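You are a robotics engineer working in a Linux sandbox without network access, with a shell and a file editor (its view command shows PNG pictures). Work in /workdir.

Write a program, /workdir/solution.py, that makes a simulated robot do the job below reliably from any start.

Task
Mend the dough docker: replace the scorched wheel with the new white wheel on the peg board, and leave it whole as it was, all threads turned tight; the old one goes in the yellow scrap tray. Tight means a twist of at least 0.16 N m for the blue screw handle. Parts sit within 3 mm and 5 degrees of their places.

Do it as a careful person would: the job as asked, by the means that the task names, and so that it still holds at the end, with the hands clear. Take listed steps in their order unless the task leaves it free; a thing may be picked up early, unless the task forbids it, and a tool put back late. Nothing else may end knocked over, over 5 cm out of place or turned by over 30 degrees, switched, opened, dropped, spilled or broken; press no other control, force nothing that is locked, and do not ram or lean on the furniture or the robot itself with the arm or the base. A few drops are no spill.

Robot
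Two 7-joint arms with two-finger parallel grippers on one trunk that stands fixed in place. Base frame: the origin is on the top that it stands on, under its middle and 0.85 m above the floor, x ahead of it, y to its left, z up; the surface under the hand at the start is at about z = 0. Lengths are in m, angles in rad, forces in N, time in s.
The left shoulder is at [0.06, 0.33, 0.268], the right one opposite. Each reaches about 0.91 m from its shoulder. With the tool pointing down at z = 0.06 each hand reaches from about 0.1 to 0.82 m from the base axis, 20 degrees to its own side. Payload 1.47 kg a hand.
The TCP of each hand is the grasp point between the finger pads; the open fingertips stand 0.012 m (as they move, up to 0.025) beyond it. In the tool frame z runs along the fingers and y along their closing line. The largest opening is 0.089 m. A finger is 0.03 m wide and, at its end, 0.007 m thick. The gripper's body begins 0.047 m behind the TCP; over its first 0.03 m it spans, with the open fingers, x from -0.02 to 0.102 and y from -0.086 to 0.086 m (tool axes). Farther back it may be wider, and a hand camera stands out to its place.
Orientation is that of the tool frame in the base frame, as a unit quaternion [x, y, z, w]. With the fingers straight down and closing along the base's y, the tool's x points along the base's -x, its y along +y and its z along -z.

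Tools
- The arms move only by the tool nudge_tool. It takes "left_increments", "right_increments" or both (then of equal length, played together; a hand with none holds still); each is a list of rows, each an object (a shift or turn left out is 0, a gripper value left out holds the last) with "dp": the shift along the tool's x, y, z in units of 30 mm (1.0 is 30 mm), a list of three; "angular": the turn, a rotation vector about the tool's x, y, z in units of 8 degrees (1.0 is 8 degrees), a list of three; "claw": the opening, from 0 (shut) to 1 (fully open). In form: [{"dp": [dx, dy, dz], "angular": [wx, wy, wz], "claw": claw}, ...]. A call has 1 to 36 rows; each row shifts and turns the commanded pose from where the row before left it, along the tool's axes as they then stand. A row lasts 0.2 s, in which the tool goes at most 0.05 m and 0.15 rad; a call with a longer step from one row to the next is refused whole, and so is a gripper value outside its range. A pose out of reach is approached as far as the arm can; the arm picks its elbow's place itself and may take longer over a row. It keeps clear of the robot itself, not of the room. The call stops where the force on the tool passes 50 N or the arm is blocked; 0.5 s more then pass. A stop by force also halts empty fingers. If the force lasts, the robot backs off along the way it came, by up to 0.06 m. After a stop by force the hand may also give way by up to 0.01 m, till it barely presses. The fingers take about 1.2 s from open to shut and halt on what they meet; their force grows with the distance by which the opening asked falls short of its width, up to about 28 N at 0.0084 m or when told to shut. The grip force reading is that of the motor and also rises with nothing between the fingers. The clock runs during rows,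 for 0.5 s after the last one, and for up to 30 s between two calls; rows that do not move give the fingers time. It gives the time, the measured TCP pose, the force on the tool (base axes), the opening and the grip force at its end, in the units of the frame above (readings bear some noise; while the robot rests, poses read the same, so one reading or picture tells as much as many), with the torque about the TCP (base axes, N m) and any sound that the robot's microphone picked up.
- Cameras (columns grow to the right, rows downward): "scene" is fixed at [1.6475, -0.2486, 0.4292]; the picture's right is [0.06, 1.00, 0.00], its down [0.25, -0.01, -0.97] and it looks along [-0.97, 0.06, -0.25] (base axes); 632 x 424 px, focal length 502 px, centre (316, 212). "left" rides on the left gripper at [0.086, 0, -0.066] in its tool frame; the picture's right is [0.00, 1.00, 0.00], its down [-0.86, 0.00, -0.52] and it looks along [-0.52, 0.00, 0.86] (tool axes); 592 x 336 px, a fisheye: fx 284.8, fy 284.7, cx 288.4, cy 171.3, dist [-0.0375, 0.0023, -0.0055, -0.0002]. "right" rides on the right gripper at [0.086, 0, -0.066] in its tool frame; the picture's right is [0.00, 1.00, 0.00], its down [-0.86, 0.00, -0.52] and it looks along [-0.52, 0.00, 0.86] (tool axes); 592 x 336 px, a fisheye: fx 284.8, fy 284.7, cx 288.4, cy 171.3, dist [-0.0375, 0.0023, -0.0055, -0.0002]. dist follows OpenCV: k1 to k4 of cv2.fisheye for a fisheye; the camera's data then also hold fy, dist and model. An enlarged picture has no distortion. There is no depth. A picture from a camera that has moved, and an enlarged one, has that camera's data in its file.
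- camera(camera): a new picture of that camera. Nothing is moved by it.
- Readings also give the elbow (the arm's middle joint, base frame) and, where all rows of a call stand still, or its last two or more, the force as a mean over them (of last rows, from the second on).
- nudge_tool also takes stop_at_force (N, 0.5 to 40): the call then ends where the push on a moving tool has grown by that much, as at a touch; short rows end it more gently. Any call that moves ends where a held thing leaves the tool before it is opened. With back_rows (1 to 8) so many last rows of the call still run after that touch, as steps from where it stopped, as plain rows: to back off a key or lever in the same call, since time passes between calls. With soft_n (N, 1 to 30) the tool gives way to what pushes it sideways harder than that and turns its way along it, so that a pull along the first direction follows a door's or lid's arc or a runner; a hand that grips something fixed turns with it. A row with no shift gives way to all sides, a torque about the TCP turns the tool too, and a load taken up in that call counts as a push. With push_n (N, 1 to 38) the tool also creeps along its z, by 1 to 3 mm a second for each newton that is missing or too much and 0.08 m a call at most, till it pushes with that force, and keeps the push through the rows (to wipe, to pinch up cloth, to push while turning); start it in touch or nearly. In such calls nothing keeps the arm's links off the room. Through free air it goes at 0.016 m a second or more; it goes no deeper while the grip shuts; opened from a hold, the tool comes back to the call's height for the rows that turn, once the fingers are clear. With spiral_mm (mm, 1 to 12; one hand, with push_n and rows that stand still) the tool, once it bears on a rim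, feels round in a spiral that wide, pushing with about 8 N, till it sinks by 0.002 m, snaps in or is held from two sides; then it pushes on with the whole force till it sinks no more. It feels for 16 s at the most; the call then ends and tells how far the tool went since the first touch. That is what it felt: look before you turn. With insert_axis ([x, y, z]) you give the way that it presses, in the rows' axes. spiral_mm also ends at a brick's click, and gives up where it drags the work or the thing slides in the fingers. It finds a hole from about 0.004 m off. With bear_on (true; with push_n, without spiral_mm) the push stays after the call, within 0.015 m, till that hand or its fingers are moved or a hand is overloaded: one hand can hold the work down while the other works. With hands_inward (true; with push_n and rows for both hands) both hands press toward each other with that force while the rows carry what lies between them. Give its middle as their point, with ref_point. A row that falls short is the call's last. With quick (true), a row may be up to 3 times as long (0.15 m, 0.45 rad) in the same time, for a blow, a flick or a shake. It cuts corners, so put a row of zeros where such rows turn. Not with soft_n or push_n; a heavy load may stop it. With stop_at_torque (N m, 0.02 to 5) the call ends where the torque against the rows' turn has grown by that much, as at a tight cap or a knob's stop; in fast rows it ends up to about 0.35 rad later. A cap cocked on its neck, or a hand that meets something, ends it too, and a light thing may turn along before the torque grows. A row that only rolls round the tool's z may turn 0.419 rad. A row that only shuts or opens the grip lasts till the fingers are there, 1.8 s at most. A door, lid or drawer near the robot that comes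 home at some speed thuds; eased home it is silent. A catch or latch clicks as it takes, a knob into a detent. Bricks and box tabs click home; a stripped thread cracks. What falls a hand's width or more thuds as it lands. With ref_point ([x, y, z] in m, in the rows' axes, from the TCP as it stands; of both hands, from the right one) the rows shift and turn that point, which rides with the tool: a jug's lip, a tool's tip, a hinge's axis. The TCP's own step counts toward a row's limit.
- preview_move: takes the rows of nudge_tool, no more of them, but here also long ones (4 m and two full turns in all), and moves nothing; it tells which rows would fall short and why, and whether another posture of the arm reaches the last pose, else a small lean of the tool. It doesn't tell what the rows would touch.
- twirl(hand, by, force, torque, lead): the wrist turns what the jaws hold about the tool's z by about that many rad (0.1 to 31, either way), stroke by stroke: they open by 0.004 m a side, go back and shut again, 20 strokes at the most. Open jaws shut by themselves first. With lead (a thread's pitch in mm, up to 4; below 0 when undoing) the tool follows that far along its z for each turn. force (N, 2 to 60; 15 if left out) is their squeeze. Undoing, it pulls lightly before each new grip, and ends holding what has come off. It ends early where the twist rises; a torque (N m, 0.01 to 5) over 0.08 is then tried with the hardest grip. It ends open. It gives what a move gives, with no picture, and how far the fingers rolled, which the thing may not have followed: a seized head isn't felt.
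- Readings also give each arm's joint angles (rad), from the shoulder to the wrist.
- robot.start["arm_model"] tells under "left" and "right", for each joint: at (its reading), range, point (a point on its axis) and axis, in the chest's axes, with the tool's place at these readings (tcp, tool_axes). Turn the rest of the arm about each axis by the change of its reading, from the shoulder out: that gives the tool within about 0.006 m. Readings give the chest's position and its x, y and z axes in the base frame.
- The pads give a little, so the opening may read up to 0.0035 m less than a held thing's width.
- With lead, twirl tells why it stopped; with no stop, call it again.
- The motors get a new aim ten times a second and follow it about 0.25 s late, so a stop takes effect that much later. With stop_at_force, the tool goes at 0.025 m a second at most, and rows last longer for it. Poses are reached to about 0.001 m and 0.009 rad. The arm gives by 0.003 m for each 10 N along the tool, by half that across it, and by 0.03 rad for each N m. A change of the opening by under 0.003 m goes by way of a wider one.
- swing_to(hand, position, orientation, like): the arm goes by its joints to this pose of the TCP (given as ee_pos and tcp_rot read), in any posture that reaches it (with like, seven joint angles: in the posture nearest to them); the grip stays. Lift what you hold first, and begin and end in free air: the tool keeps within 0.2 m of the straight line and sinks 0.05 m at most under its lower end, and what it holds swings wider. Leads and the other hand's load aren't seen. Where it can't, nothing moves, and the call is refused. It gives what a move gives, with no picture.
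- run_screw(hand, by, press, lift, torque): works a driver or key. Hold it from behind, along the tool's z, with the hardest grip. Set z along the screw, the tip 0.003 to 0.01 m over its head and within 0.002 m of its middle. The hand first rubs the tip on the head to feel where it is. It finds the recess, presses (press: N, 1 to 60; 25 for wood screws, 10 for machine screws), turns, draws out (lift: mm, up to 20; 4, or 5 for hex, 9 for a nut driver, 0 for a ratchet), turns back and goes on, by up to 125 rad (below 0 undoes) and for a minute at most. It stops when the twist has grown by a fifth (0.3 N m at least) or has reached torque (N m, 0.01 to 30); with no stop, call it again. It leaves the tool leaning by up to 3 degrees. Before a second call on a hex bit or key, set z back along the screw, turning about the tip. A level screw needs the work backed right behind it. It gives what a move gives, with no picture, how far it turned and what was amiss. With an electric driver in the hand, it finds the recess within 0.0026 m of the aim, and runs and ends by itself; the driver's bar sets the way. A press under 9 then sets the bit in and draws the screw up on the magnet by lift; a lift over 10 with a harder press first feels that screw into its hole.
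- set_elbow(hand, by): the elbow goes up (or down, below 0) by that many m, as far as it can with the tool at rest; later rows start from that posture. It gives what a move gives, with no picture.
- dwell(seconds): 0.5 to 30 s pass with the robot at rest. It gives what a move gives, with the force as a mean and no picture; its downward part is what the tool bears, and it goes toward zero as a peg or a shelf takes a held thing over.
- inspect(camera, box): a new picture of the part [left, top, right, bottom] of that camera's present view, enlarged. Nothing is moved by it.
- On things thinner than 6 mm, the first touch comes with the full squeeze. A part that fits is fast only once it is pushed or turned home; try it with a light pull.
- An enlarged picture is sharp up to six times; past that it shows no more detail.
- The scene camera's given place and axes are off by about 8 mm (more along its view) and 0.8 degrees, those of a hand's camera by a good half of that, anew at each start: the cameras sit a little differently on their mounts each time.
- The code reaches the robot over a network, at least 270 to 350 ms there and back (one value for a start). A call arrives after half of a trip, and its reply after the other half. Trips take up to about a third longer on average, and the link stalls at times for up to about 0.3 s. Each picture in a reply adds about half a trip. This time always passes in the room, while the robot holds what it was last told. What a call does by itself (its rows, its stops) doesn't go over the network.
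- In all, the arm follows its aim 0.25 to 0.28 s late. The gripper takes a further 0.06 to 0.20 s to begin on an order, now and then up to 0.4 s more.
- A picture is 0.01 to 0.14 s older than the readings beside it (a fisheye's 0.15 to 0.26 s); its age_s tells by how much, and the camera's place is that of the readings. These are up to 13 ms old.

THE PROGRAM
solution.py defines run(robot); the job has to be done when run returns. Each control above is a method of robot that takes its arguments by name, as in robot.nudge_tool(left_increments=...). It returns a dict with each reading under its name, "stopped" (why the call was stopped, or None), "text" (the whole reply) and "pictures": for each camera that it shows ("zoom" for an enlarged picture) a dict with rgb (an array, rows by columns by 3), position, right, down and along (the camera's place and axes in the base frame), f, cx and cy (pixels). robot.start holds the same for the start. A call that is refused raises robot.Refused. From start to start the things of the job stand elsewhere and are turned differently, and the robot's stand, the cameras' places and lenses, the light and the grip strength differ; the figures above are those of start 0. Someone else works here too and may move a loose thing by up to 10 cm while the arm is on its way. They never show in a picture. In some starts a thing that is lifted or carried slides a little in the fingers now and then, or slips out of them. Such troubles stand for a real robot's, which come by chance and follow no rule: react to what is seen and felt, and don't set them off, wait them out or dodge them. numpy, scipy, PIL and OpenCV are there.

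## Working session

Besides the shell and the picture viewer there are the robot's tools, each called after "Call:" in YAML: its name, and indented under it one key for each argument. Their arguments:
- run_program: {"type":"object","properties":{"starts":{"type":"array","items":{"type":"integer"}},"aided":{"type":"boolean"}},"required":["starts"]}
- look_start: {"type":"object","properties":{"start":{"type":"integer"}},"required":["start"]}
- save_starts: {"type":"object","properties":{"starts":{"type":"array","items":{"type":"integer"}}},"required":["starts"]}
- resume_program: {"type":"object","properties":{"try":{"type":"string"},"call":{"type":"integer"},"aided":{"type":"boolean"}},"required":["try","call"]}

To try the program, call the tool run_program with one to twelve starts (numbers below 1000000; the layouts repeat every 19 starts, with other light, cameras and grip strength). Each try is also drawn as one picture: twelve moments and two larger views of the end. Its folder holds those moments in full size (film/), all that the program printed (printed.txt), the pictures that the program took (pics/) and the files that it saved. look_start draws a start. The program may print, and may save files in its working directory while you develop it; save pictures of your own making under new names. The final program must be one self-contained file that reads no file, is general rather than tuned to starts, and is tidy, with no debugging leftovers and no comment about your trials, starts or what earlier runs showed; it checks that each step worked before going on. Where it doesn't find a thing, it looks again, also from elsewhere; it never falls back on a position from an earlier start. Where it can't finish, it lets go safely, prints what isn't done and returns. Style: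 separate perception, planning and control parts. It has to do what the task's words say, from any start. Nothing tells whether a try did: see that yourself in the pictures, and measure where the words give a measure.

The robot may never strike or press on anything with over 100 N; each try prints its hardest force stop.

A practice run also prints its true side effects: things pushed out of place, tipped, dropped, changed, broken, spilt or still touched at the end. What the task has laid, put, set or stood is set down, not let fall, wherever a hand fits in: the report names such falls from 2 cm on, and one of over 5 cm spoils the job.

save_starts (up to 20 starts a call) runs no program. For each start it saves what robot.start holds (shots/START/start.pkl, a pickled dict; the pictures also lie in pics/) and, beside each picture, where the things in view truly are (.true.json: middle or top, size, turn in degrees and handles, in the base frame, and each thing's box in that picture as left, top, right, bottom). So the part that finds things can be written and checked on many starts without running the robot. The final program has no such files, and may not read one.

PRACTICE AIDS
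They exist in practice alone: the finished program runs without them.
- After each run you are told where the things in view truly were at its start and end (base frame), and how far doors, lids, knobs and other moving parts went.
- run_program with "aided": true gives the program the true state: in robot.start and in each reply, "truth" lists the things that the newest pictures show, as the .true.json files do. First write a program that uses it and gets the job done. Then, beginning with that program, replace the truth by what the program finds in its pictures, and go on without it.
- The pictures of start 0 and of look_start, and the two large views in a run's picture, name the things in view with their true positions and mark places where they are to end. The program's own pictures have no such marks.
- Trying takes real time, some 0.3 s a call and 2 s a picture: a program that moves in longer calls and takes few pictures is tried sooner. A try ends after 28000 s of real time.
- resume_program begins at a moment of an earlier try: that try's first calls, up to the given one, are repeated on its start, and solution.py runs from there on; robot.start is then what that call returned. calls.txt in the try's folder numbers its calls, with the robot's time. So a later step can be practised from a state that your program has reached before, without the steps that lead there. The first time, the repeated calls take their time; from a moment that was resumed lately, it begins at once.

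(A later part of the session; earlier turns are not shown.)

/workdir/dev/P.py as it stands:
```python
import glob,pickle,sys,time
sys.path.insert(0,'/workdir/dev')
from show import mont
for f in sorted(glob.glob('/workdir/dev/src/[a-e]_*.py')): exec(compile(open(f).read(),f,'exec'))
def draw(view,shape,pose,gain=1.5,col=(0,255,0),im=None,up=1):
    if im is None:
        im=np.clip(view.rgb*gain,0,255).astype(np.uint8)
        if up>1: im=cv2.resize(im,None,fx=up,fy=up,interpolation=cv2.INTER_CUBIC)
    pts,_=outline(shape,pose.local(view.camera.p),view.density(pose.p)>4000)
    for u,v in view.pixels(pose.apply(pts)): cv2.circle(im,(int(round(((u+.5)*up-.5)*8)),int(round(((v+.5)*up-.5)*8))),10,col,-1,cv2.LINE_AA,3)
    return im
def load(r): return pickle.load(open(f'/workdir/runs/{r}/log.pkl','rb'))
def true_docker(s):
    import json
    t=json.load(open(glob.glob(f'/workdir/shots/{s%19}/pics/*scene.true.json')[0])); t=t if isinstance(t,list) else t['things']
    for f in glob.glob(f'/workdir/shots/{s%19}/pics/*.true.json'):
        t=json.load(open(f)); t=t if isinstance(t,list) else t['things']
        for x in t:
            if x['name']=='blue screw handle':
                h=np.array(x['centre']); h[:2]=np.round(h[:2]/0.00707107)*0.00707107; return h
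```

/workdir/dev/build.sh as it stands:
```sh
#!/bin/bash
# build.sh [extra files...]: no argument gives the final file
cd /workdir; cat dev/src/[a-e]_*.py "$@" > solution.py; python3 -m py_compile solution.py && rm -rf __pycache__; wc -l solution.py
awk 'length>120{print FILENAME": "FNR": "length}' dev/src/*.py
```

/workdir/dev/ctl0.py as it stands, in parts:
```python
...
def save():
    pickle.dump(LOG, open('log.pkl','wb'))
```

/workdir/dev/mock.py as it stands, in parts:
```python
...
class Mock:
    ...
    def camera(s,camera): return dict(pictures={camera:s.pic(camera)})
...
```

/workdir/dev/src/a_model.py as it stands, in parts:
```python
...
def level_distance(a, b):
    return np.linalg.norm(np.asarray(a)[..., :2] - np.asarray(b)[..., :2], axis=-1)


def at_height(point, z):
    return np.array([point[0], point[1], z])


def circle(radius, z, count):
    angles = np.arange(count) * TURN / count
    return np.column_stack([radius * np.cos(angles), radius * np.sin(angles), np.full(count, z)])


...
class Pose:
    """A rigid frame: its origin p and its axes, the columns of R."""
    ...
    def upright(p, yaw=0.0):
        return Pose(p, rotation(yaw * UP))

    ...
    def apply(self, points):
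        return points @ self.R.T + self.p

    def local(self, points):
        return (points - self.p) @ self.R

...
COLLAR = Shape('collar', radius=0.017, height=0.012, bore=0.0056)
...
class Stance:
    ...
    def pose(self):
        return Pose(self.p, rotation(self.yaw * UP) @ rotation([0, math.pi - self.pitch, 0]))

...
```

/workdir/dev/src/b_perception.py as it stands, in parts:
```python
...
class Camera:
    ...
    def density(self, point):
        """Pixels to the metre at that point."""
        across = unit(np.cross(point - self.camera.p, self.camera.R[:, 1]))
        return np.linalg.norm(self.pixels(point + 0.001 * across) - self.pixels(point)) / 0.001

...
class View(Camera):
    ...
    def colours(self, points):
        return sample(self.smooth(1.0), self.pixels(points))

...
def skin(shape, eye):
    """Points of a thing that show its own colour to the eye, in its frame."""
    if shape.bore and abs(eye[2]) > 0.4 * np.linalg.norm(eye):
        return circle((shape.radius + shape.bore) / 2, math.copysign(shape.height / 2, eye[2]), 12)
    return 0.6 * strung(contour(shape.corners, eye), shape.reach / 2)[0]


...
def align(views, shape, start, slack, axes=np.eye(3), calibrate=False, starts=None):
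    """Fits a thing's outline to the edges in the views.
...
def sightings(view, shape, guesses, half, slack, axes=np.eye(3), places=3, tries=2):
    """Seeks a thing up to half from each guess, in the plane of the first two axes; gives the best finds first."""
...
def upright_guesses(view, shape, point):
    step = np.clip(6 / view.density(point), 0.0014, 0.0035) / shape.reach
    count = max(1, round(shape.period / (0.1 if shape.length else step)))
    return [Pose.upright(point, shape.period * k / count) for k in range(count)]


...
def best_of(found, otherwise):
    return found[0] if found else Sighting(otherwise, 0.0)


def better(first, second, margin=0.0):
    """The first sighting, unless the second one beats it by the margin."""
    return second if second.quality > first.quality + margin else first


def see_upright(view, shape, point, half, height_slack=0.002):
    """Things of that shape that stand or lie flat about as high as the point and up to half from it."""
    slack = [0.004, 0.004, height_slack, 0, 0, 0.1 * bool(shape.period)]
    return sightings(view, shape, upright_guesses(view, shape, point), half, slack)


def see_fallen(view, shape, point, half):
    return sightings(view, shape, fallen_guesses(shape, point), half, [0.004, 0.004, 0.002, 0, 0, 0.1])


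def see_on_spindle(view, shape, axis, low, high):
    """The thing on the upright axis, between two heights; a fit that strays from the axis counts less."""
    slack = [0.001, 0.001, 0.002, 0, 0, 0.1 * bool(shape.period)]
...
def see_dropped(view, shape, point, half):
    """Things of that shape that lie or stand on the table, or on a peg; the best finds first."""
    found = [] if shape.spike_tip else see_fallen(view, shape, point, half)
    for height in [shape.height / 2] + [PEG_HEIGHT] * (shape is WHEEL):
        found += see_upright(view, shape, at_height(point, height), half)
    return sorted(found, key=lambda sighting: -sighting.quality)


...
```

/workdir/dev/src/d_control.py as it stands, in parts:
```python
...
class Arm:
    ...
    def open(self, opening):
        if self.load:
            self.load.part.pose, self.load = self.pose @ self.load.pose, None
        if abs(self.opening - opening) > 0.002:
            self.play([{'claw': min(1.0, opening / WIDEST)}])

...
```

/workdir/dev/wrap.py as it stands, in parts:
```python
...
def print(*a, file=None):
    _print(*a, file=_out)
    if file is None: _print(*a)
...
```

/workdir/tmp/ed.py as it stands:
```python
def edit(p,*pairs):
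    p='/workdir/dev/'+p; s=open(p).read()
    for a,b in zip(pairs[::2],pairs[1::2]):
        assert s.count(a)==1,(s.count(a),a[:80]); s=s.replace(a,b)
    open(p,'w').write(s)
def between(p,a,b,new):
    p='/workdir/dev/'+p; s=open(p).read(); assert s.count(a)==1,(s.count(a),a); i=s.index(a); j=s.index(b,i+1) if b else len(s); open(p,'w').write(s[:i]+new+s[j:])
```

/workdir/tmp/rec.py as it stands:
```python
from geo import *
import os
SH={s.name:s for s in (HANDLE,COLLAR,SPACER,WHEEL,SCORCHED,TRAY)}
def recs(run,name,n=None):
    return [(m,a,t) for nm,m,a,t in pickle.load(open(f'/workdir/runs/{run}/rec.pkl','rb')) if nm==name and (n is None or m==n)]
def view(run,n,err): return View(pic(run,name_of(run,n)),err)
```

```bash
cd /workdir/tmp; cat geo.py | head -40; ls ../runs/024_start118/pics | grep png | tr '\n' ' '; cat > t49.py <<'EOF'
from rec import *
import glob
from PIL import Image
def ratio(view, shape, pose):
    face = math.copysign(shape.height / 2, pose.local(view.camera.p)[2])
    middle = np.vstack([circle(radius, face, 24) for radius in np.arange(0.001, 0.0075, 0.0005)])
    dark, bright = np.percentile(view.colours(pose.apply(middle)).sum(1) + 15, [5, 95])
    return bright/dark
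ims=[]
for d in ['/workdir/runs/024_start118']+sorted(glob.glob('/workdir/runs/022_*')):
    run=d.split('/')[-1]; s=run
    for nm,n,a,t in pickle.load(open(d+'/rec.pkl','rb')):
        if (nm=='see_again' and a[1][0]=='collar' and a[1][3]) or (nm=='see_any_way' and a[1]=='collar'):
            p=a[1][1] if nm=='see_again' else a[2]
            v=view(run,n,a[0]); r=best_of(see_upright(v,COLLAR,at_height(p,0.006),0.02),Pose.upright(p))
            rgb=v.colours(r.pose.apply(skin(COLLAR,r.pose.local(v.camera.p)))); hsv=cv2.cvtColor(np.float32(rgb)[None],cv2.COLOR_RGB2HSV)[0]
            s+=f' | {n} q{r.quality:.2f} h{ratio(v,COLLAR,r.pose):.2f} s{np.median(hsv[:,1]):.2f} v{np.median(hsv[:,2]):.0f}'
            if '118' in run: ims.append(cv2.resize(np.uint8(v.rgb),(300,300)))
    print(s)
while len(ims)%4: ims.append(ims[0]*0)
Image.fromarray(np.vstack([np.hstack(ims[i:i+4]) for i in range(0,len(ims),4)])).save('a.png')
EOF
python3 t49.py
```

```text
import sys; sys.path.insert(0,'/workdir/dev')
from P import *
import json
def pic(run,name):
    d=json.load(open(f'/workdir/runs/{run}/pics/{name}.json')); d['rgb']=cv2.imread(f'/workdir/runs/{run}/pics/{name}.png')[...,::-1].copy(); return d
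def cam_error(run,which=0):
    l=[x for x in open(f'/workdir/runs/{run}/log.txt') if 'calibrated' in x and 'q 0.00' not in x][which].split('cam')[1].split()
    return np.array([float(x) for x in l])*([1e-3]*3+[DEG]*3)
def ortho(v,c,z,half=0.08,n=400,yaw=135*DEG):
    g=np.linspace(-half,half,n); X,Y=np.meshgrid(g,g); pts=Pose.upright(at_height(c,z),yaw).apply(np.stack([X,-Y,0*X],-1))
    im=np.clip(sample(v.rgb,v.pixels(pts))*1.6,0,255).astype(np.uint8)
    for k in range(0,n,int(n*0.01/2/half)): im[k,::4]=(0,255,0); im[::4,k]=(0,255,0)
    return im
if 0:
    r='010_start26'; e=cam_error(r); v=View(pic(r,'247_left'),e); v2=View(pic(r,'229_left'),e)
    mont([ortho(v,[.431,.021],0.005),ortho(v,[.431,.021],0.06),ortho(v,[.26,.209],0.008,yaw=118*DEG),ortho(v2,[.431,.021],0.005),ortho(v2,[.431,.021],0.0,0.16),ortho(v2,[.26,.209],0.008,yaw=118*DEG)],3,400,'/workdir/tmp/a.png')
def name_of(run,n):
    """picture file of log call n"""
    import os,re
    k=sum(1 for l in open(f'/workdir/runs/{run}/log.txt') if re.match(r'\[\d+\] (inspect|camera)',l) and int(l[1:l.index(']')])<=n)
    return sorted(f[:-4] for f in os.listdir(f'/workdir/runs/{run}/pics') if f.endswith('png') and not f.startswith('000'))[k-1]
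def sheet(items,cols,H,g=1.5):
    mont([np.clip(pic(r,name_of(r,n))['rgb']*g,0,255).astype(np.uint8) for r,n in items],cols,H,'/workdir/tmp/a.png',[f'{r[-2:]}:{n}' for r,n in items])
108_right.png 109_left.png 111_left.png 114_zoom.png 116_zoom.png 122_zoom.png 126_zoom.png 127_left.png 136_zoom.png 024_start118 | 7 q0.74 h7.76 s0.02 v87 | 9 q0.68 h9.30 s0.02 v90 | 14 q0.86 h4.64 s0.02 v90 | 27 q0.66 h4.61 s0.02 v90
022_start109 | 96 q0.71 h4.36 s0.07 v81 | 230 q0.90 h5.98 s0.07 v111 | 233 q0.89 h2.54 s0.07 v109
022_start113 | 89 q0.94 h6.95 s0.08 v120 | 91 q0.88 h6.26 s0.09 v121 | 94 q0.86 h1.92 s0.10 v74 | 108 q0.87 h6.06 s0.09 v118 | 229 q0.94 h6.55 s0.08 v146 | 233 q0.86 h2.02 s0.10 v82
022_start115 | 88 q0.85 h4.25 s0.02 v97 | 221 q0.86 h5.22 s0.04 v129 | 226 q0.91 h2.30 s0.03 v120
022_start118 | 86 q0.80 h5.81 s0.02 v80 | 208 q0.81 h8.12 s0.02 v152 | 211 q0.93 h3.47 s0.02 v126
022_start120 | 90 q0.82 h5.93 s0.11 v74 | 219 q0.94 h12.17 s0.09 v172 | 223 q0.93 h4.97 s0.08 v173
022_start121 | 94 q0.79 h4.69 s0.04 v91 | 235 q0.93 h7.27 s0.02 v140 | 238 q0.94 h3.37 s0.02 v145
022_start122 | 93 q0.84 h4.30 s0.02 v131 | 230 q0.90 h4.71 s0.03 v136 | 235 q0.93 h2.21 s0.03 v135
022_start123 | 96 q0.90 h6.39 s0.06 v145 | 236 q0.88 h6.27 s0.06 v141 | 242 q0.88 h2.68 s0.06 v125
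022_start124 | 97 q0.77 h6.00 s0.09 v130 | 229 q0.85 h6.85 s0.12 v181 | 233 q0.95 h3.23 s0.12 v166
022_start125 | 95 q0.73 h4.95 s0.12 v110 | 223 q0.90 h7.32 s0.08 v149 | 227 q0.24 h1.04 s0.08 v225 | 232 q0.91 h4.44 s0.10 v90 | 234 q0.87 h6.44 s0.09 v135 | 238 q0.94 h2.88 s0.09 v136
022_start126 | 101 q0.84 h6.09 s0.05 v85 | 234 q0.81 h7.62 s0.06 v121 | 237 q0.92 h3.52 s0.07 v134
022_start127 | 96 q0.86 h4.89 s0.10 v91 | 230 q0.88 h7.43 s0.12 v168 | 236 q0.90 h3.84 s0.12 v174
```

View /workdir/tmp/a.png

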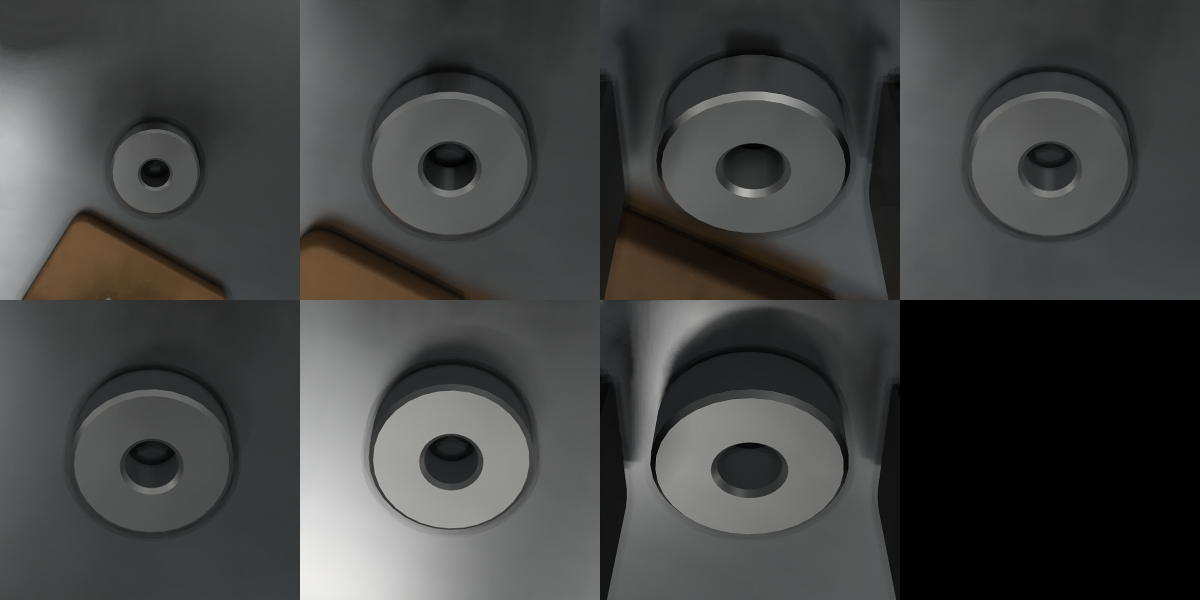

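```bash
cd /workdir/tmp; cat > t50.py <<'EOF'
from rec import *
import glob
rng=np.random.default_rng(0)
for run,ns in (('024_start118',(7,9,27)),('022_start109',(96,)),('022_start125',(95,)),('022_start124',(97,)),('022_start118',(86,))):
    for nm,n,a,t in pickle.load(open(f'/workdir/runs/{run}/rec.pkl','rb')):
        if n in ns and nm in('see_again','see_any_way'):
            p=a[1][1] if nm=='see_again' else a[2]
            v=view(run,n,a[0]); qs=[];zs=[]
            for k in range(30):
                pt=at_height(p+rng.uniform(-0.004,0.004,3),0.006)
                r=best_of(see_upright(v,COLLAR,pt,0.02) if nm=='see_any_way' else see_upright(v,COLLAR,pt,0.012,0.0007),Pose.upright(p)); qs.append(r.quality); zs.append(r.pose.p)
            print(run,n,nm,'density',round(v.density(p)),v.rgb.shape,'q',np.percentile(qs,[0,10,50,100]).round(2),'spread',(np.ptp(zs,axis=0)*1e3).round(1))
run='024_start118'
for nm,n,a,t in pickle.load(open(f'/workdir/runs/{run}/rec.pkl','rb')):
    if nm=='see_dropped' and n==5:
        v=view(run,n,a[0])
        for k in range(6):
            f=see_dropped(v,COLLAR,a[2]+rng.uniform(-0.02,0.02,3)*[1,1,0],0.42); print([(round(x.quality,2),x.pose.p[:2].round(2).tolist()) for x in f[:3]])
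EOF
OMP_NUM_THREADS=1 timeout 550 python3 t50.py; grep -E "see_(dropped|any_way)" ../runs/024_start118/log.txt | cut -c1-40
```

```text
024_start118 7 see_any_way density 5072 (592, 592, 3) q [0.6  0.62 0.74 0.76] spread [1.2 2.1 5. ]
024_start118 9 see_again density 9305 (592, 592, 3) q [0.67 0.78 0.78 0.78] spread [0.6 1.3 0.6]
024_start118 27 see_again density 9328 (592, 592, 3) q [0.65 0.67 0.81 0.81] spread [1.3 1.2 0.7]
022_start109 96 see_again density 9359 (592, 592, 3) q [0.62 0.63 0.82 0.82] spread [0.9 1.  0.4]
022_start125 95 see_again density 9303 (592, 592, 3) q [0.7  0.71 0.73 0.74] spread [1.6 0.3 0.7]
022_start124 97 see_again density 9282 (592, 592, 3) q [0.71 0.76 0.77 0.77] spread [1.2 0.6 0.8]
022_start118 86 see_again density 9274 (592, 592, 3) q [0.65 0.67 0.8  0.8 ] spread [0.8 1.3 0.4]
[(0.94, [0.45, 0.16]), (0.67, [0.53, -0.14]), (0.63, [0.91, -0.24])]
[(0.95, [0.45, 0.16]), (0.95, [0.45, 0.16]), (0.68, [0.53, -0.14])]
[(0.95, [0.45, 0.16]), (0.68, [0.53, -0.14]), (0.61, [0.91, -0.24])]
[(0.94, [0.45, 0.16]), (0.94, [0.45, 0.16]), (0.68, [0.53, -0.14])]
[(0.95, [0.45, 0.16]), (0.94, [0.45, 0.16]), (0.68, [0.53, -0.14])]
[(0.94, [0.45, 0.16]), (0.68, [0.53, -0.14]), (0.67, [0.53, -0.14])]
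    see_dropped 7.8s ['collar q 0.94 p 0
    see_dropped 0.3s ['collar q 0.74 p 0
    see_any_way 4.4s collar q 0.74 p 0.4
```

```bash
cd /workdir/tmp; cat > e.py <<'EOF'
from ed import *
edit('src/b_perception.py',
'''    """Things of that shape that stand or lie flat about as high as the point and up to half from it."""
    slack = [0.004, 0.004, height_slack, 0, 0, 0.1 * bool(shape.period)]
    return sightings(view, shape, upright_guesses(view, shape, point), half, slack)
''',
'''    """Things of that shape that stand or lie flat about as high as the point and up to half from it.

    A round outline can catch on the thing's mirror image in the steel, so the best fit is repeated from all sides.
    """
    slack = [0.004, 0.004, height_slack, 0, 0, 0.1 * bool(shape.period)]
    found = sightings(view, shape, upright_guesses(view, shape, point), half, slack)
    if found and not shape.period:
        for start in at_height(found[0].pose.p, point[2]) + circle(0.0012, 0.0, 6):
            found[0] = better(found[0], align([view], shape, Pose.upright(start), slack), margin=0.02)
    return found
''')
EOF
python3 e.py; cd ..; cat dev/P.py | head -12; dev/build.sh; cd tmp; cat > t51.py <<'EOF'
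from rec import *
import glob,collections
NM={'collar':'steel collar','spacer':'red spacer'}
def old(view, shape, point, half, height_slack=0.002):
    return sightings(view, shape, upright_guesses(view, shape, point), half, [0.004, 0.004, height_slack, 0, 0, 0])
rng=np.random.default_rng(0); N=collections.defaultdict(list)
for d in ['/workdir/runs/024_start118']+sorted(glob.glob('/workdir/runs/022_*')):
    run=d.split('/')[-1]
    for nm,n,a,t in pickle.load(open(d+'/rec.pkl','rb')):
        if nm=='see_again' and a[1][3]: name,p=a[1][0],a[1][1]
        elif nm=='see_any_way': name,p=a[1],a[2]
        else: continue
        v=view(run,n,a[0])
        if name in NM:
            tr=min([x['centre'] for x in t if x['name']==NM[name]],key=lambda c:np.linalg.norm(c-p),default=None)
            if tr is None or np.linalg.norm(tr-p)>0.01: continue
            for k in range(4 if nm=='see_again' else 20):
                pt=at_height(p+rng.uniform(-0.003,0.003,3),0.006); row=[]
                for f in (old,see_upright):
                    t0=time.process_time(); r=best_of(f(v,SH[name],pt,0.02) if nm=='see_any_way' else f(v,SH[name],pt,0.012,0.0007),Pose.upright(p))
                    row+=[r.quality,level_distance(r.pose.p,tr)*1e3,time.process_time()-t0]
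                N[name,nm].append(row)
        else:
            row=[]
            for f in (old,see_upright): row+=[best_of(f(v,COLLAR,at_height(p,0.006),0.02),Pose.upright(p)).quality,0,0]
            N['FALSE collar on '+name,nm].append(row)
for k,v in N.items():
    v=np.array(v); print(k,len(v))
    for o in (0,3): print('   ',['old','new'][o>0],'q',np.percentile(v[:,o],[0,5,50,100]).round(2),'err',np.percentile(v[:,o+1],[50,95,100]).round(1),'s',v[:,o+2].mean().round(2))
EOF
OMP_NUM_THREADS=1 timeout 570 python3 t51.py
```

```text
import glob,pickle,sys,time
sys.path.insert(0,'/workdir/dev')
from show import mont
for f in sorted(glob.glob('/workdir/dev/src/[a-e]_*.py')): exec(compile(open(f).read(),f,'exec'))
def draw(view,shape,pose,gain=1.5,col=(0,255,0),im=None,up=1):
    if im is None:
        im=np.clip(view.rgb*gain,0,255).astype(np.uint8)
        if up>1: im=cv2.resize(im,None,fx=up,fy=up,interpolation=cv2.INTER_CUBIC)
    pts,_=outline(shape,pose.local(view.camera.p),view.density(pose.p)>4000)
    for u,v in view.pixels(pose.apply(pts)): cv2.circle(im,(int(round(((u+.5)*up-.5)*8)),int(round(((v+.5)*up-.5)*8))),10,col,-1,cv2.LINE_AA,3)
    return im
def load(r): return pickle.load(open(f'/workdir/runs/{r}/log.pkl','rb'))
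1948 solution.py
('collar', 'see_any_way') 60
    old q [0.62 0.74 0.91 0.94] err [0.9 0.9 2.5] s 0.03
    new q [0.74 0.79 0.91 0.94] err [0.7 0.9 0.9] s 0.13
('collar', 'see_again') 168
    old q [0.63 0.72 0.87 0.95] err [0.8 1.1 2.1] s 0.05
    new q [0.73 0.78 0.87 0.95] err [0.8 1.  1.1] s 0.19
('FALSE collar on handle', 'see_again') 36
    old q [0. 0. 0. 0.] err [0. 0. 0.] s 0.0
    new q [0. 0. 0. 0.] err [0. 0. 0.] s 0.0
('FALSE collar on white wheel', 'see_again') 61
    old q [0.06 0.19 0.26 0.3 ] err [0. 0. 0.] s 0.0
    new q [0.13 0.22 0.27 0.32] err [0. 0. 0.] s 0.0
('spacer', 'see_again') 144
    old q [0.62 0.68 0.9  0.94] err [0.9 1.4 2.7] s 0.05
    new q [0.77 0.79 0.9  0.94] err [0.8 1.3 1.4] s 0.19
('FALSE collar on scorched wheel', 'see_again') 12
    old q [0. 0. 0. 0.] err [0. 0. 0.] s 0.0
    new q [0. 0. 0. 0.] err [0. 0. 0.] s 0.0
```

```bash
cd /workdir; ls; wc -l solution.py; diff solution.py tmp/final_021.py; cd dev; (time OMP_NUM_THREADS=1 timeout 500 python3 mock.py 0 3 0) 2>&1 | tail -30
```

```text
dev
pics
runs
shots
solution.py
start0
tmp
1948 solution.py
583,586c583
<     """Things of that shape that stand or lie flat about as high as the point and up to half from it.
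< 
<     A round outline can catch on the thing's mirror image in the steel, so the best fit is repeated from all sides.
<     """
---
>     """Things of that shape that stand or lie flat about as high as the point and up to half from it."""
588,592c585
<     found = sightings(view, shape, upright_guesses(view, shape, point), half, slack)
<     if found and not shape.period:
<         for start in at_height(found[0].pose.p, point[2]) + circle(0.0012, 0.0, 6):
<             found[0] = better(found[0], align([view], shape, Pose.upright(start), slack), margin=0.02)
<     return found
---
>     return sightings(view, shape, upright_guesses(view, shape, point), half, slack)
0 0 sim 526 calls 201 pics 50 swings 11 short 0.00 cpu 21 [] ['The docker is mended.']
1 1 sim 525 calls 201 pics 50 swings 11 short 0.00 cpu 23 [] ['The docker is mended.']
2 2 sim 529 calls 201 pics 50 swings 11 short 0.00 cpu 28 [] ['The docker is mended.']

real	1m12.958s
user	1m12.766s
sys	0m0.092s
```

```bash
cd /workdir; cp solution.py tmp/final_025.py; md5sum solution.py; grep -nE "open\(|pickle|imwrite|truth|np\.save" solution.py; df -h /workdir | tail -1; du -sh runs
```

```text
69a1a08f0f0f3c1ab49ec4ceedb2de96  solution.py
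1344:    def open(self, opening):
1444:        self.open(grip_opening(part))
1462:            self.open(grip_opening(part))
1468:        self.open(0.0)
1487:        self.open(opening or grip_opening(self.load.part))
1512:        self.open(grip_opening(handle))
1737:        hand.open(grip_opening(wheel))
1836:            hand.open(max(hand.opening, grip_opening(part)))
/dev/vda        252G  2.3G   79G   3% /
808M	runs
```

Call:
run_program:
  starts: [128,129,130,131,132,133,134,135,136,137,138,139]

```text
start 128: the program ran to its end; ended at 671 s after 310 calls; force stops 0; side effects: none; picture: runs/025_start128/film.png
truly, at the start (base frame, m): white wheel middle [0.608, 0.057, 0.105], turned 135.0 degrees; red spacer middle [0.608, 0.057, 0.118], turned 135.0 degrees; white wheel middle [0.608, 0.057, 0.131], turned 135.0 degrees; red spacer middle [0.608, 0.057, 0.144], turned 135.0 degrees; white wheel middle [0.608, 0.057, 0.157], turned 135.0 degrees; red spacer middle [0.608, 0.057, 0.169], turned 135.0 degrees; white wheel middle [0.401, 0.076, 0.027], turned 96.0 degrees; red spacer middle [0.608, 0.057, 0.195], turned 135.0 degrees; white wheel middle [0.608, 0.057, 0.208], turned 135.0 degrees; steel collar middle [0.608, 0.057, 0.221], turned 135.0 degrees; blue screw handle middle [0.608, 0.057, 0.267], turned 135.0 degrees; scorched wheel middle [0.608, 0.057, 0.182], turned 135.0 degrees; docker scrap top [0.742, -0.092, 0.004], turned 135.0 degrees
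truly, at the end (base frame, m): white wheel middle [0.608, 0.057, 0.105], turned 132.0 degrees; red spacer middle [0.608, 0.057, 0.118], turned 132.0 degrees; white wheel middle [0.608, 0.057, 0.131], turned 132.0 degrees; red spacer middle [0.608, 0.057, 0.144], turned 132.0 degrees; white wheel middle [0.608, 0.057, 0.157], turned 132.0 degrees; red spacer middle [0.608, 0.057, 0.169], turned 132.0 degrees; white wheel middle [0.609, 0.056, 0.182], turned 102.0 degrees; red spacer middle [0.609, 0.056, 0.195], turned 151.0 degrees; white wheel middle [0.608, 0.056, 0.208], turned 134.0 degrees; steel collar middle [0.608, 0.056, 0.221], turned 132.0 degrees; blue screw handle middle [0.608, 0.057, 0.267], turned 77.0 degrees; scorched wheel middle [0.743, -0.092, 0.011], turned 138.0 degrees; docker scrap top [0.742, -0.092, 0.004], turned 135.0 degrees; syrup jug middle [0.163, -0.445, 0.05], turned -25.0 degrees
The docker is mended.

start 129: the program ran to its end; ended at 684 s after 312 calls; force stops 0; side effects: none; picture: runs/025_start129/film.png
truly, at the start (base frame, m): white wheel middle [0.396, -0.014, 0.105], turned 135.0 degrees; red spacer middle [0.396, -0.014, 0.118], turned 135.0 degrees; white wheel middle [0.396, -0.014, 0.131], turned 135.0 degrees; red spacer middle [0.396, -0.014, 0.144], turned 135.0 degrees; white wheel middle [0.396, -0.014, 0.157], turned 135.0 degrees; red spacer middle [0.396, -0.014, 0.169], turned 135.0 degrees; white wheel middle [0.167, 0.083, 0.027], turned 119.0 degrees; red spacer middle [0.396, -0.014, 0.195], turned 135.0 degrees; white wheel middle [0.396, -0.014, 0.208], turned 135.0 degrees; steel collar middle [0.396, -0.014, 0.221], turned 135.0 degrees; blue screw handle middle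 [0.396, -0.014, 0.267], turned 135.0 degrees; scorched wheel middle [0.396, -0.014, 0.182], turned 135.0 degrees; docker scrap top [0.53, -0.163, 0.004], turned 135.0 degrees
truly, at the end (base frame, m): white wheel middle [0.396, -0.014, 0.105], turned 132.0 degrees; red spacer middle [0.396, -0.014, 0.118], turned 132.0 degrees; white wheel middle [0.396, -0.014, 0.131], turned 132.0 degrees; red spacer middle [0.396, -0.014, 0.144], turned 132.0 degrees; white wheel middle [0.396, -0.014, 0.157], turned 132.0 degrees; red spacer middle [0.396, -0.014, 0.169], turned 132.0 degrees; white wheel middle [0.396, -0.014, 0.182], turned 133.0 degrees; red spacer middle [0.396, -0.015, 0.195], turned 131.0 degrees; white wheel middle [0.396, -0.015, 0.208], turned 132.0 degrees; steel collar middle [0.396, -0.015, 0.221], turned 132.0 degrees; blue screw handle middle [0.396, -0.014, 0.267], turned -44.0 degrees; scorched wheel middle [0.529, -0.162, 0.011], turned 117.0 degrees; docker scrap top [0.53, -0.163, 0.004], turned 135.0 degrees; tapered steel bowl middle [0.396, -0.481, 0.031], turned 135.0 degrees; pastry brush middle [0.198, -0.226, 0.005], turned 147.0 degrees
The docker is mended.

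start 130: the program ran to its end; ended at 663 s after 299 calls; force stops 0; side effects: none; picture: runs/025_start130/film.png
truly, at the start (base frame, m): white wheel middle [0.502, -0.05, 0.105], turned 135.0 degrees; red spacer middle [0.502, -0.05, 0.118], turned 135.0 degrees; white wheel middle [0.502, -0.05, 0.131], turned 135.0 degrees; red spacer middle [0.502, -0.05, 0.144], turned 135.0 degrees; white wheel middle [0.502, -0.05, 0.157], turned 135.0 degrees; red spacer middle [0.502, -0.05, 0.169], turned 135.0 degrees; white wheel middle [0.335, 0.11, 0.027], turned 152.0 degrees; red spacer middle [0.502, -0.05, 0.195], turned 135.0 degrees; white wheel middle [0.502, -0.05, 0.208], turned 135.0 degrees; steel collar middle [0.502, -0.05, 0.221], turned 135.0 degrees; blue screw handle middle [0.502, -0.05, 0.267], turned 135.0 degrees; scorched wheel middle [0.502, -0.05, 0.182], turned 135.0 degrees; docker scrap top [0.636, -0.198, 0.004], turned 135.0 degrees
truly, at the end (base frame, m): white wheel middle [0.502, -0.05, 0.105], turned 132.0 degrees; red spacer middle [0.502, -0.05, 0.118], turned 132.0 degrees; white wheel middle [0.502, -0.05, 0.131], turned 132.0 degrees; red spacer middle [0.502, -0.05, 0.144], turned 132.0 degrees; white wheel middle [0.502, -0.05, 0.157], turned 132.0 degrees; red spacer middle [0.502, -0.05, 0.169], turned 132.0 degrees; white wheel middle [0.501, -0.05, 0.182], turned 132.0 degrees; red spacer middle [0.502, -0.049, 0.195], turned 132.0 degrees; white wheel middle [0.502, -0.049, 0.208], turned 132.0 degrees; steel collar middle [0.501, -0.049, 0.221], turned 132.0 degrees; blue screw handle middle [0.502, -0.049, 0.267], turned -45.0 degrees; scorched wheel middle [0.636, -0.198, 0.011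], turned 119.0 degrees; docker scrap top [0.636, -0.198, 0.004], turned 135.0 degrees; pastry brush middle [0.304, -0.262, 0.005], turned 147.0 degrees
The docker is mended.

start 131: the program ran to its end; ended at 668 s after 306 calls; force stops 0; side effects: none; picture: runs/025_start131/film.png
truly, at the start (base frame, m): white wheel middle [0.608, 0.057, 0.105], turned 135.0 degrees; white wheel middle [0.608, 0.057, 0.131], turned 135.0 degrees; white wheel middle [0.608, 0.057, 0.157], turned 135.0 degrees; white wheel middle [0.447, 0.042, 0.027], turned 150.0 degrees; white wheel middle [0.608, 0.057, 0.208], turned 135.0 degrees; steel collar middle [0.608, 0.057, 0.221], turned 135.0 degrees; blue screw handle middle [0.608, 0.057, 0.267], turned 135.0 degrees; scorched wheel middle [0.608, 0.057, 0.182], turned 135.0 degrees; docker scrap top [0.742, -0.092, 0.004], turned 135.0 degrees; pastry brush middle [0.41, -0.156, 0.005], turned 147.0 degrees
truly, at the end (base frame, m): white wheel middle [0.608, 0.057, 0.105], turned 132.0 degrees; red spacer middle [0.608, 0.057, 0.118], turned 132.0 degrees; white wheel middle [0.608, 0.057, 0.131], turned 132.0 degrees; red spacer middle [0.608, 0.057, 0.144], turned 132.0 degrees; white wheel middle [0.608, 0.057, 0.157], turned 132.0 degrees; white wheel middle [0.609, 0.057, 0.182], turned 162.0 degrees; red spacer middle [0.608, 0.056, 0.195], turned 131.0 degrees; white wheel middle [0.608, 0.056, 0.208], turned 103.0 degrees; steel collar middle [0.608, 0.056, 0.221], turned 118.0 degrees; blue screw handle middle [0.608, 0.057, 0.267], turned 74.0 degrees; scorched wheel middle [0.74, -0.09, 0.011], turned 120.0 degrees; docker scrap top [0.743, -0.092, 0.004], turned 135.0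 degrees; syrup jug middle [0.163, -0.445, 0.05], turned -25.0 degrees
The docker is mended.

start 132: the program ran to its end; ended at 759 s after 343 calls; force stops 0; side effects: none; picture: runs/025_start132/film.png
truly, at the start (base frame, m): white wheel middle [0.467, -0.014, 0.105], turned 135.0 degrees; white wheel middle [0.467, -0.014, 0.131], turned 135.0 degrees; red spacer middle [0.467, -0.014, 0.144], turned 135.0 degrees; white wheel middle [0.467, -0.014, 0.157], turned 135.0 degrees; red spacer middle [0.467, -0.014, 0.169], turned 135.0 degrees; white wheel middle [0.336, 0.107, 0.027], turned 105.0 degrees; red spacer middle [0.467, -0.014, 0.195], turned 135.0 degrees; white wheel middle [0.467, -0.014, 0.208], turned 135.0 degrees; steel collar middle [0.467, -0.014, 0.221], turned 135.0 degrees; blue screw handle middle [0.467, -0.014, 0.267], turned 135.0 degrees; scorched wheel middle [0.467, -0.014, 0.182], turned 135.0 degrees; docker scrap top [0.601, -0.163, 0.004], turned 135.0 degrees; docker spindle middle [0.467, -0.014, 0.128], turned 135.0 degrees
truly, at the end (base frame, m): white wheel middle [0.467, -0.014, 0.105], turned 132.0 degrees; red spacer middle [0.467, -0.014, 0.118], turned 132.0 degrees; white wheel middle [0.467, -0.014, 0.131], turned 132.0 degrees; red spacer middle [0.467, -0.014, 0.144], turned 132.0 degrees; white wheel middle [0.467, -0.014, 0.157], turned 132.0 degrees; red spacer middle [0.467, -0.014, 0.169], turned 132.0 degrees; white wheel middle [0.467, -0.013, 0.182], turned 103.0 degrees; red spacer middle [0.467, -0.014, 0.195], turned 116.0 degrees; white wheel middle [0.467, -0.013, 0.208], turned 133.0 degrees; steel collar middle [0.467, -0.014, 0.221], turned 103.0 degrees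; blue screw handle middle [0.467, -0.014, 0.267], turned -41.0 degrees; scorched wheel middle [0.597, -0.163, 0.011], turned 122.0 degrees; docker scrap top [0.6, -0.163, 0.004], turned 135.0 degrees; pastry brush middle [0.269, -0.226, 0.005], turned 147.0 degrees
Trying again: the handle has met something on its way down.
The docker is mended.

start 133: the program ran to its end; ended at 701 s after 322 calls; force stops 0; side effects: none; picture: runs/025_start133/film.png
truly, at the start (base frame, m): white wheel middle [0.537, -0.014, 0.105], turned 135.0 degrees; red spacer middle [0.537, -0.014, 0.118], turned 135.0 degrees; white wheel middle [0.537, -0.014, 0.131], turned 135.0 degrees; red spacer middle [0.537, -0.014, 0.144], turned 135.0 degrees; white wheel middle [0.537, -0.014, 0.157], turned 135.0 degrees; red spacer middle [0.537, -0.014, 0.169], turned 135.0 degrees; white wheel middle [0.403, 0.084, 0.027], turned 137.0 degrees; red spacer middle [0.537, -0.014, 0.195], turned 135.0 degrees; white wheel middle [0.537, -0.014, 0.208], turned 135.0 degrees; steel collar middle [0.537, -0.014, 0.221], turned 135.0 degrees; blue screw handle middle [0.537, -0.014, 0.267], turned 135.0 degrees; scorched wheel middle [0.537, -0.014, 0.182], turned 135.0 degrees; docker scrap top [0.672, -0.163, 0.004], turned 135.0 degrees; pastry brush middle [0.339, -0.226, 0.005], turned 147.0 degrees; docker spindle middle [0.537, -0.014, 0.128], turned 135.0 degrees
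truly, at the end (base frame, m): white wheel middle [0.537, -0.014, 0.105], turned 132.0 degrees; red spacer middle [0.537, -0.014, 0.118], turned 132.0 degrees; white wheel middle [0.537, -0.014, 0.131], turned 132.0 degrees; red spacer middle [0.537, -0.014, 0.144], turned 132.0 degrees; white wheel middle [0.537, -0.014, 0.157], turned 132.0 degrees; red spacer middle [0.538, -0.014, 0.169], turned 132.0 degrees; white wheel middle [0.538, -0.014, 0.182], turned 133.0 degrees; red spacer middle [0.538, -0.014, 0.195], turned 131.0 degrees; white wheel middle [0.538, -0.014, 0.208], turned 133.0 degrees; steel collar middle [0.537, -0.014, 0.221], turned 118.0 degrees; blue screw handle middle [0.537, -0.014, 0.267], turned 76.0 degrees; scorched wheel middle [0.667, -0.158, 0.011], turned 119.0 degrees; docker scrap top [0.672, -0.163, 0.004], turned 135.0 degrees
Trying again: the spacer is not where it was.
The docker is mended.

start 134: the program ran to its end; ended at 663 s after 305 calls; force stops 0; side effects: none; picture: runs/025_start134/film.png
truly, at the start (base frame, m): white wheel middle [0.537, -0.014, 0.105], turned 135.0 degrees; white wheel middle [0.537, -0.014, 0.131], turned 135.0 degrees; white wheel middle [0.537, -0.014, 0.157], turned 135.0 degrees; white wheel middle [0.473, 0.081, 0.027], turned 124.0 degrees; white wheel middle [0.537, -0.014, 0.208], turned 135.0 degrees; steel collar middle [0.537, -0.014, 0.221], turned 135.0 degrees; blue screw handle middle [0.537, -0.014, 0.267], turned 135.0 degrees; scorched wheel middle [0.537, -0.014, 0.182], turned 135.0 degrees; docker scrap top [0.672, -0.163, 0.004], turned 135.0 degrees; docker spindle middle [0.537, -0.014, 0.128], turned 135.0 degrees; peg board middle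 [0.473, 0.081, 0.015], turned 124.0 degrees
truly, at the end (base frame, m): white wheel middle [0.537, -0.014, 0.105], turned 132.0 degrees; red spacer middle [0.537, -0.014, 0.118], turned 132.0 degrees; white wheel middle [0.537, -0.014, 0.131], turned 132.0 degrees; red spacer middle [0.537, -0.014, 0.144], turned 132.0 degrees; white wheel middle [0.537, -0.014, 0.157], turned 132.0 degrees; red spacer middle [0.537, -0.014, 0.169], turned 132.0 degrees; white wheel middle [0.537, -0.015, 0.182], turned 103.0 degrees; red spacer middle [0.537, -0.015, 0.195], turned 132.0 degrees; white wheel middle [0.538, -0.015, 0.208], turned 103.0 degrees; steel collar middle [0.538, -0.014, 0.221], turned 132.0 degrees; blue screw handle middle [0.537, -0.014, 0.267], turned 75.0 degrees; scorched wheel middle [0.669, -0.159, 0.011], turned 120.0 degrees; docker scrap top [0.672, -0.163, 0.004], turned 135.0 degrees
The docker is mended.

start 135: the program ran to its end; ended at 670 s after 306 calls; force stops 0; side effects: none; picture: runs/025_start135/film.png
truly, at the start (base frame, m): white wheel middle [0.608, 0.057, 0.105], turned 135.0 degrees; white wheel middle [0.608, 0.057, 0.131], turned 135.0 degrees; white wheel middle [0.608, 0.057, 0.157], turned 135.0 degrees; white wheel middle [0.44, 0.122, 0.027], turned 132.0 degrees; red spacer middle [0.608, 0.057, 0.195], turned 135.0 degrees; white wheel middle [0.608, 0.057, 0.208], turned 135.0 degrees; steel collar middle [0.608, 0.057, 0.221], turned 135.0 degrees; blue screw handle middle [0.608, 0.057, 0.267], turned 135.0 degrees; scorched wheel middle [0.608, 0.057, 0.182], turned 135.0 degrees; docker scrap top [0.742, -0.092, 0.004], turned 135.0 degrees
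truly, at the end (base frame, m): white wheel middle [0.608, 0.057, 0.105], turned 132.0 degrees; red spacer middle [0.608, 0.057, 0.118], turned 132.0 degrees; white wheel middle [0.608, 0.057, 0.131], turned 132.0 degrees; red spacer middle [0.608, 0.057, 0.144], turned 132.0 degrees; white wheel middle [0.608, 0.057, 0.157], turned 132.0 degrees; white wheel middle [0.609, 0.057, 0.182], turned 132.0 degrees; red spacer middle [0.609, 0.057, 0.195], turned 132.0 degrees; white wheel middle [0.608, 0.057, 0.208], turned 132.0 degrees; steel collar middle [0.608, 0.057, 0.221], turned 117.0 degrees; blue screw handle middle [0.608, 0.057, 0.267], turned 76.0 degrees; scorched wheel middle [0.74, -0.091, 0.011], turned 119.0 degrees; docker scrap top [0.743, -0.092, 0.004], turned 135.0 degrees; syrup jug middle [0.163, -0.445, 0.05], turned -25.0 degrees
The docker is mended.

start 136: the program ran to its end; ended at 651 s after 299 calls; force stops 0; side effects: none; picture: runs/025_start136/film.png
truly, at the start (base frame, m): white wheel middle [0.431, 0.021, 0.105], turned 135.0 degrees; red spacer middle [0.431, 0.021, 0.118], turned 135.0 degrees; white wheel middle [0.431, 0.021, 0.131], turned 135.0 degrees; white wheel middle [0.431, 0.021, 0.157], turned 135.0 degrees; red spacer middle [0.431, 0.021, 0.169], turned 135.0 degrees; white wheel middle [0.316, 0.076, 0.027], turned 142.0 degrees; red spacer middle [0.431, 0.021, 0.195], turned 135.0 degrees; white wheel middle [0.431, 0.021, 0.208], turned 135.0 degrees; steel collar middle [0.431, 0.021, 0.221], turned 135.0 degrees; blue screw handle middle [0.431, 0.021, 0.267], turned 135.0 degrees; scorched wheel middle [0.431, 0.021, 0.182], turned 135.0 degrees; docker scrap top [0.566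, -0.127, 0.004], turned 135.0 degrees; docker spindle middle [0.431, 0.021, 0.128], turned 135.0 degrees
truly, at the end (base frame, m): white wheel middle [0.431, 0.021, 0.105], turned 132.0 degrees; red spacer middle [0.431, 0.021, 0.118], turned 132.0 degrees; white wheel middle [0.431, 0.021, 0.131], turned 132.0 degrees; red spacer middle [0.431, 0.021, 0.144], turned 132.0 degrees; white wheel middle [0.431, 0.021, 0.157], turned 132.0 degrees; red spacer middle [0.431, 0.021, 0.169], turned 132.0 degrees; white wheel middle [0.431, 0.02, 0.182], turned 132.0 degrees; red spacer middle [0.431, 0.022, 0.195], turned 118.0 degrees; white wheel middle [0.431, 0.021, 0.208], turned 133.0 degrees; steel collar middle [0.431, 0.021, 0.221], turned 117.0 degrees; blue screw handle middle [0.431, 0.021, 0.267], turned 73.0 degrees; scorched wheel middle [0.565, -0.128, 0.011], turned 120.0 degrees; docker scrap top [0.566, -0.127, 0.004], turned 135.0 degrees; tapered steel bowl middle [0.431, -0.445, 0.031], turned 135.0 degrees
The docker is mended.

start 137: the program ran to its end; ended at 658 s after 296 calls; force stops 0; side effects: none; picture: runs/025_start137/film.png
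truly, at the start (base frame, m): white wheel middle [0.608, 0.057, 0.105], turned 135.0 degrees; red spacer middle [0.608, 0.057, 0.118], turned 135.0 degrees; white wheel middle [0.608, 0.057, 0.131], turned 135.0 degrees; red spacer middle [0.608, 0.057, 0.144], turned 135.0 degrees; white wheel middle [0.608, 0.057, 0.157], turned 135.0 degrees; red spacer middle [0.608, 0.057, 0.169], turned 135.0 degrees; white wheel middle [0.396, 0.099, 0.027], turned 118.0 degrees; red spacer middle [0.608, 0.057, 0.195], turned 135.0 degrees; white wheel middle [0.608, 0.057, 0.208], turned 135.0 degrees; steel collar middle [0.608, 0.057, 0.221], turned 135.0 degrees; blue screw handle middle [0.608, 0.057, 0.267], turned 135.0 degrees; scorched wheel middle [0.608, 0.057, 0.182], turned 135.0 degrees; docker scrap top [0.742, -0.092, 0.004], turned 135.0 degrees
truly, at the end (base frame, m): white wheel middle [0.608, 0.057, 0.105], turned 132.0 degrees; red spacer middle [0.608, 0.057, 0.118], turned 132.0 degrees; white wheel middle [0.608, 0.057, 0.131], turned 132.0 degrees; red spacer middle [0.608, 0.057, 0.144], turned 132.0 degrees; white wheel middle [0.608, 0.057, 0.157], turned 132.0 degrees; red spacer middle [0.608, 0.057, 0.169], turned 132.0 degrees; white wheel middle [0.608, 0.056, 0.182], turned 131.0 degrees; red spacer middle [0.608, 0.056, 0.195], turned -180.0 degrees; white wheel middle [0.607, 0.056, 0.208], turned 133.0 degrees; steel collar middle [0.608, 0.056, 0.221], turned 116.0 degrees; blue screw handle middle [0.608, 0.057, 0.267], turned 75.0 degrees; scorched wheel middle [0.743, -0.093, 0.011], turned 119.0 degrees; docker scrap top [0.742, -0.092, 0.004], turned 135.0 degrees; syrup jug middle [0.163, -0.445, 0.05], turned -25.0 degrees
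Trying again: the spacer is not where it was.
The docker is mended.

start 138: the program ran to its end; ended at 690 s after 323 calls; force stops 0; side effects: none; picture: runs/025_start138/film.png
truly, at the start (base frame, m): white wheel middle [0.431, 0.021, 0.105], turned 135.0 degrees; red spacer middle [0.431, 0.021, 0.118], turned 135.0 degrees; white wheel middle [0.431, 0.021, 0.131], turned 135.0 degrees; white wheel middle [0.431, 0.021, 0.157], turned 135.0 degrees; red spacer middle [0.431, 0.021, 0.169], turned 135.0 degrees; white wheel middle [0.317, 0.128, 0.027], turned 116.0 degrees; red spacer middle [0.431, 0.021, 0.195], turned 135.0 degrees; white wheel middle [0.431, 0.021, 0.208], turned 135.0 degrees; steel collar middle [0.431, 0.021, 0.221], turned 135.0 degrees; blue screw handle middle [0.431, 0.021, 0.267], turned 135.0 degrees; scorched wheel middle [0.431, 0.021, 0.182], turned 135.0 degrees; docker scrap top [0.566, -0.127, 0.004], turned 135.0 degrees; docker spindle middle [0.431, 0.021, 0.128], turned 135.0 degrees
truly, at the end (base frame, m): white wheel middle [0.431, 0.021, 0.105], turned 132.0 degrees; red spacer middle [0.431, 0.021, 0.118], turned 132.0 degrees; white wheel middle [0.431, 0.021, 0.131], turned 132.0 degrees; red spacer middle [0.431, 0.021, 0.144], turned 132.0 degrees; white wheel middle [0.431, 0.021, 0.157], turned 132.0 degrees; red spacer middle [0.431, 0.021, 0.169], turned 132.0 degrees; white wheel middle [0.431, 0.022, 0.182], turned 103.0 degrees; red spacer middle [0.431, 0.022, 0.195], turned 118.0 degrees; white wheel middle [0.432, 0.021, 0.208], turned 133.0 degrees; steel collar middle [0.432, 0.021, 0.221], turned 102.0 degrees; blue screw handle middle [0.431, 0.021, 0.267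], turned 75.0 degrees; scorched wheel middle [0.565, -0.126, 0.011], turned 119.0 degrees; docker scrap top [0.566, -0.127, 0.004], turned 135.0 degrees; tapered steel bowl middle [0.431, -0.445, 0.031], turned 135.0 degrees
The docker is mended.

start 139: the program ran to its end; ended at 740 s after 333 calls; force stops 0; side effects: none; picture: runs/025_start139/film.png
truly, at the start (base frame, m): white wheel middle [0.467, -0.014, 0.105], turned 135.0 degrees; red spacer middle [0.467, -0.014, 0.118], turned 135.0 degrees; white wheel middle [0.467, -0.014, 0.131], turned 135.0 degrees; red spacer middle [0.467, -0.014, 0.144], turned 135.0 degrees; white wheel middle [0.467, -0.014, 0.157], turned 135.0 degrees; red spacer middle [0.467, -0.014, 0.169], turned 135.0 degrees; white wheel middle [0.281, -0.001, 0.027], turned 99.0 degrees; red spacer middle [0.467, -0.014, 0.195], turned 135.0 degrees; white wheel middle [0.467, -0.014, 0.208], turned 135.0 degrees; steel collar middle [0.467, -0.014, 0.221], turned 135.0 degrees; blue screw handle middle [0.467, -0.014, 0.267], turned 135.0 degrees; scorched wheel middle [0.467, -0.014, 0.182], turned 135.0 degrees; docker scrap top [0.601, -0.163, 0.004], turned 135.0 degrees; docker spindle middle [0.467, -0.014, 0.128], turned 135.0 degrees
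truly, at the end (base frame, m): white wheel middle [0.467, -0.014, 0.105], turned 132.0 degrees; red spacer middle [0.467, -0.014, 0.118], turned 132.0 degrees; white wheel middle [0.467, -0.014, 0.131], turned 132.0 degrees; red spacer middle [0.467, -0.014, 0.144], turned 132.0 degrees; white wheel middle [0.467, -0.014, 0.157], turned 132.0 degrees; red spacer middle [0.467, -0.015, 0.169], turned 132.0 degrees; white wheel middle [0.467, -0.014, 0.182], turned 104.0 degrees; red spacer middle [0.466, -0.014, 0.195], turned 133.0 degrees; white wheel middle [0.467, -0.014, 0.208], turned 104.0 degrees; steel collar middle [0.467, -0.014, 0.221], turned 133.0 degrees; blue screw handle middle [0.467, -0.014, 0.267], turned 135.0 degrees; scorched wheel middle [0.6, -0.162, 0.011], turned 119.0 degrees; docker scrap top [0.601, -0.163, 0.004], turned 135.0 degrees; pastry brush middle [0.269, -0.226, 0.005], turned 147.0 degrees
Trying again: the white wheel slipped out of the left hand.
The docker is mended.
```

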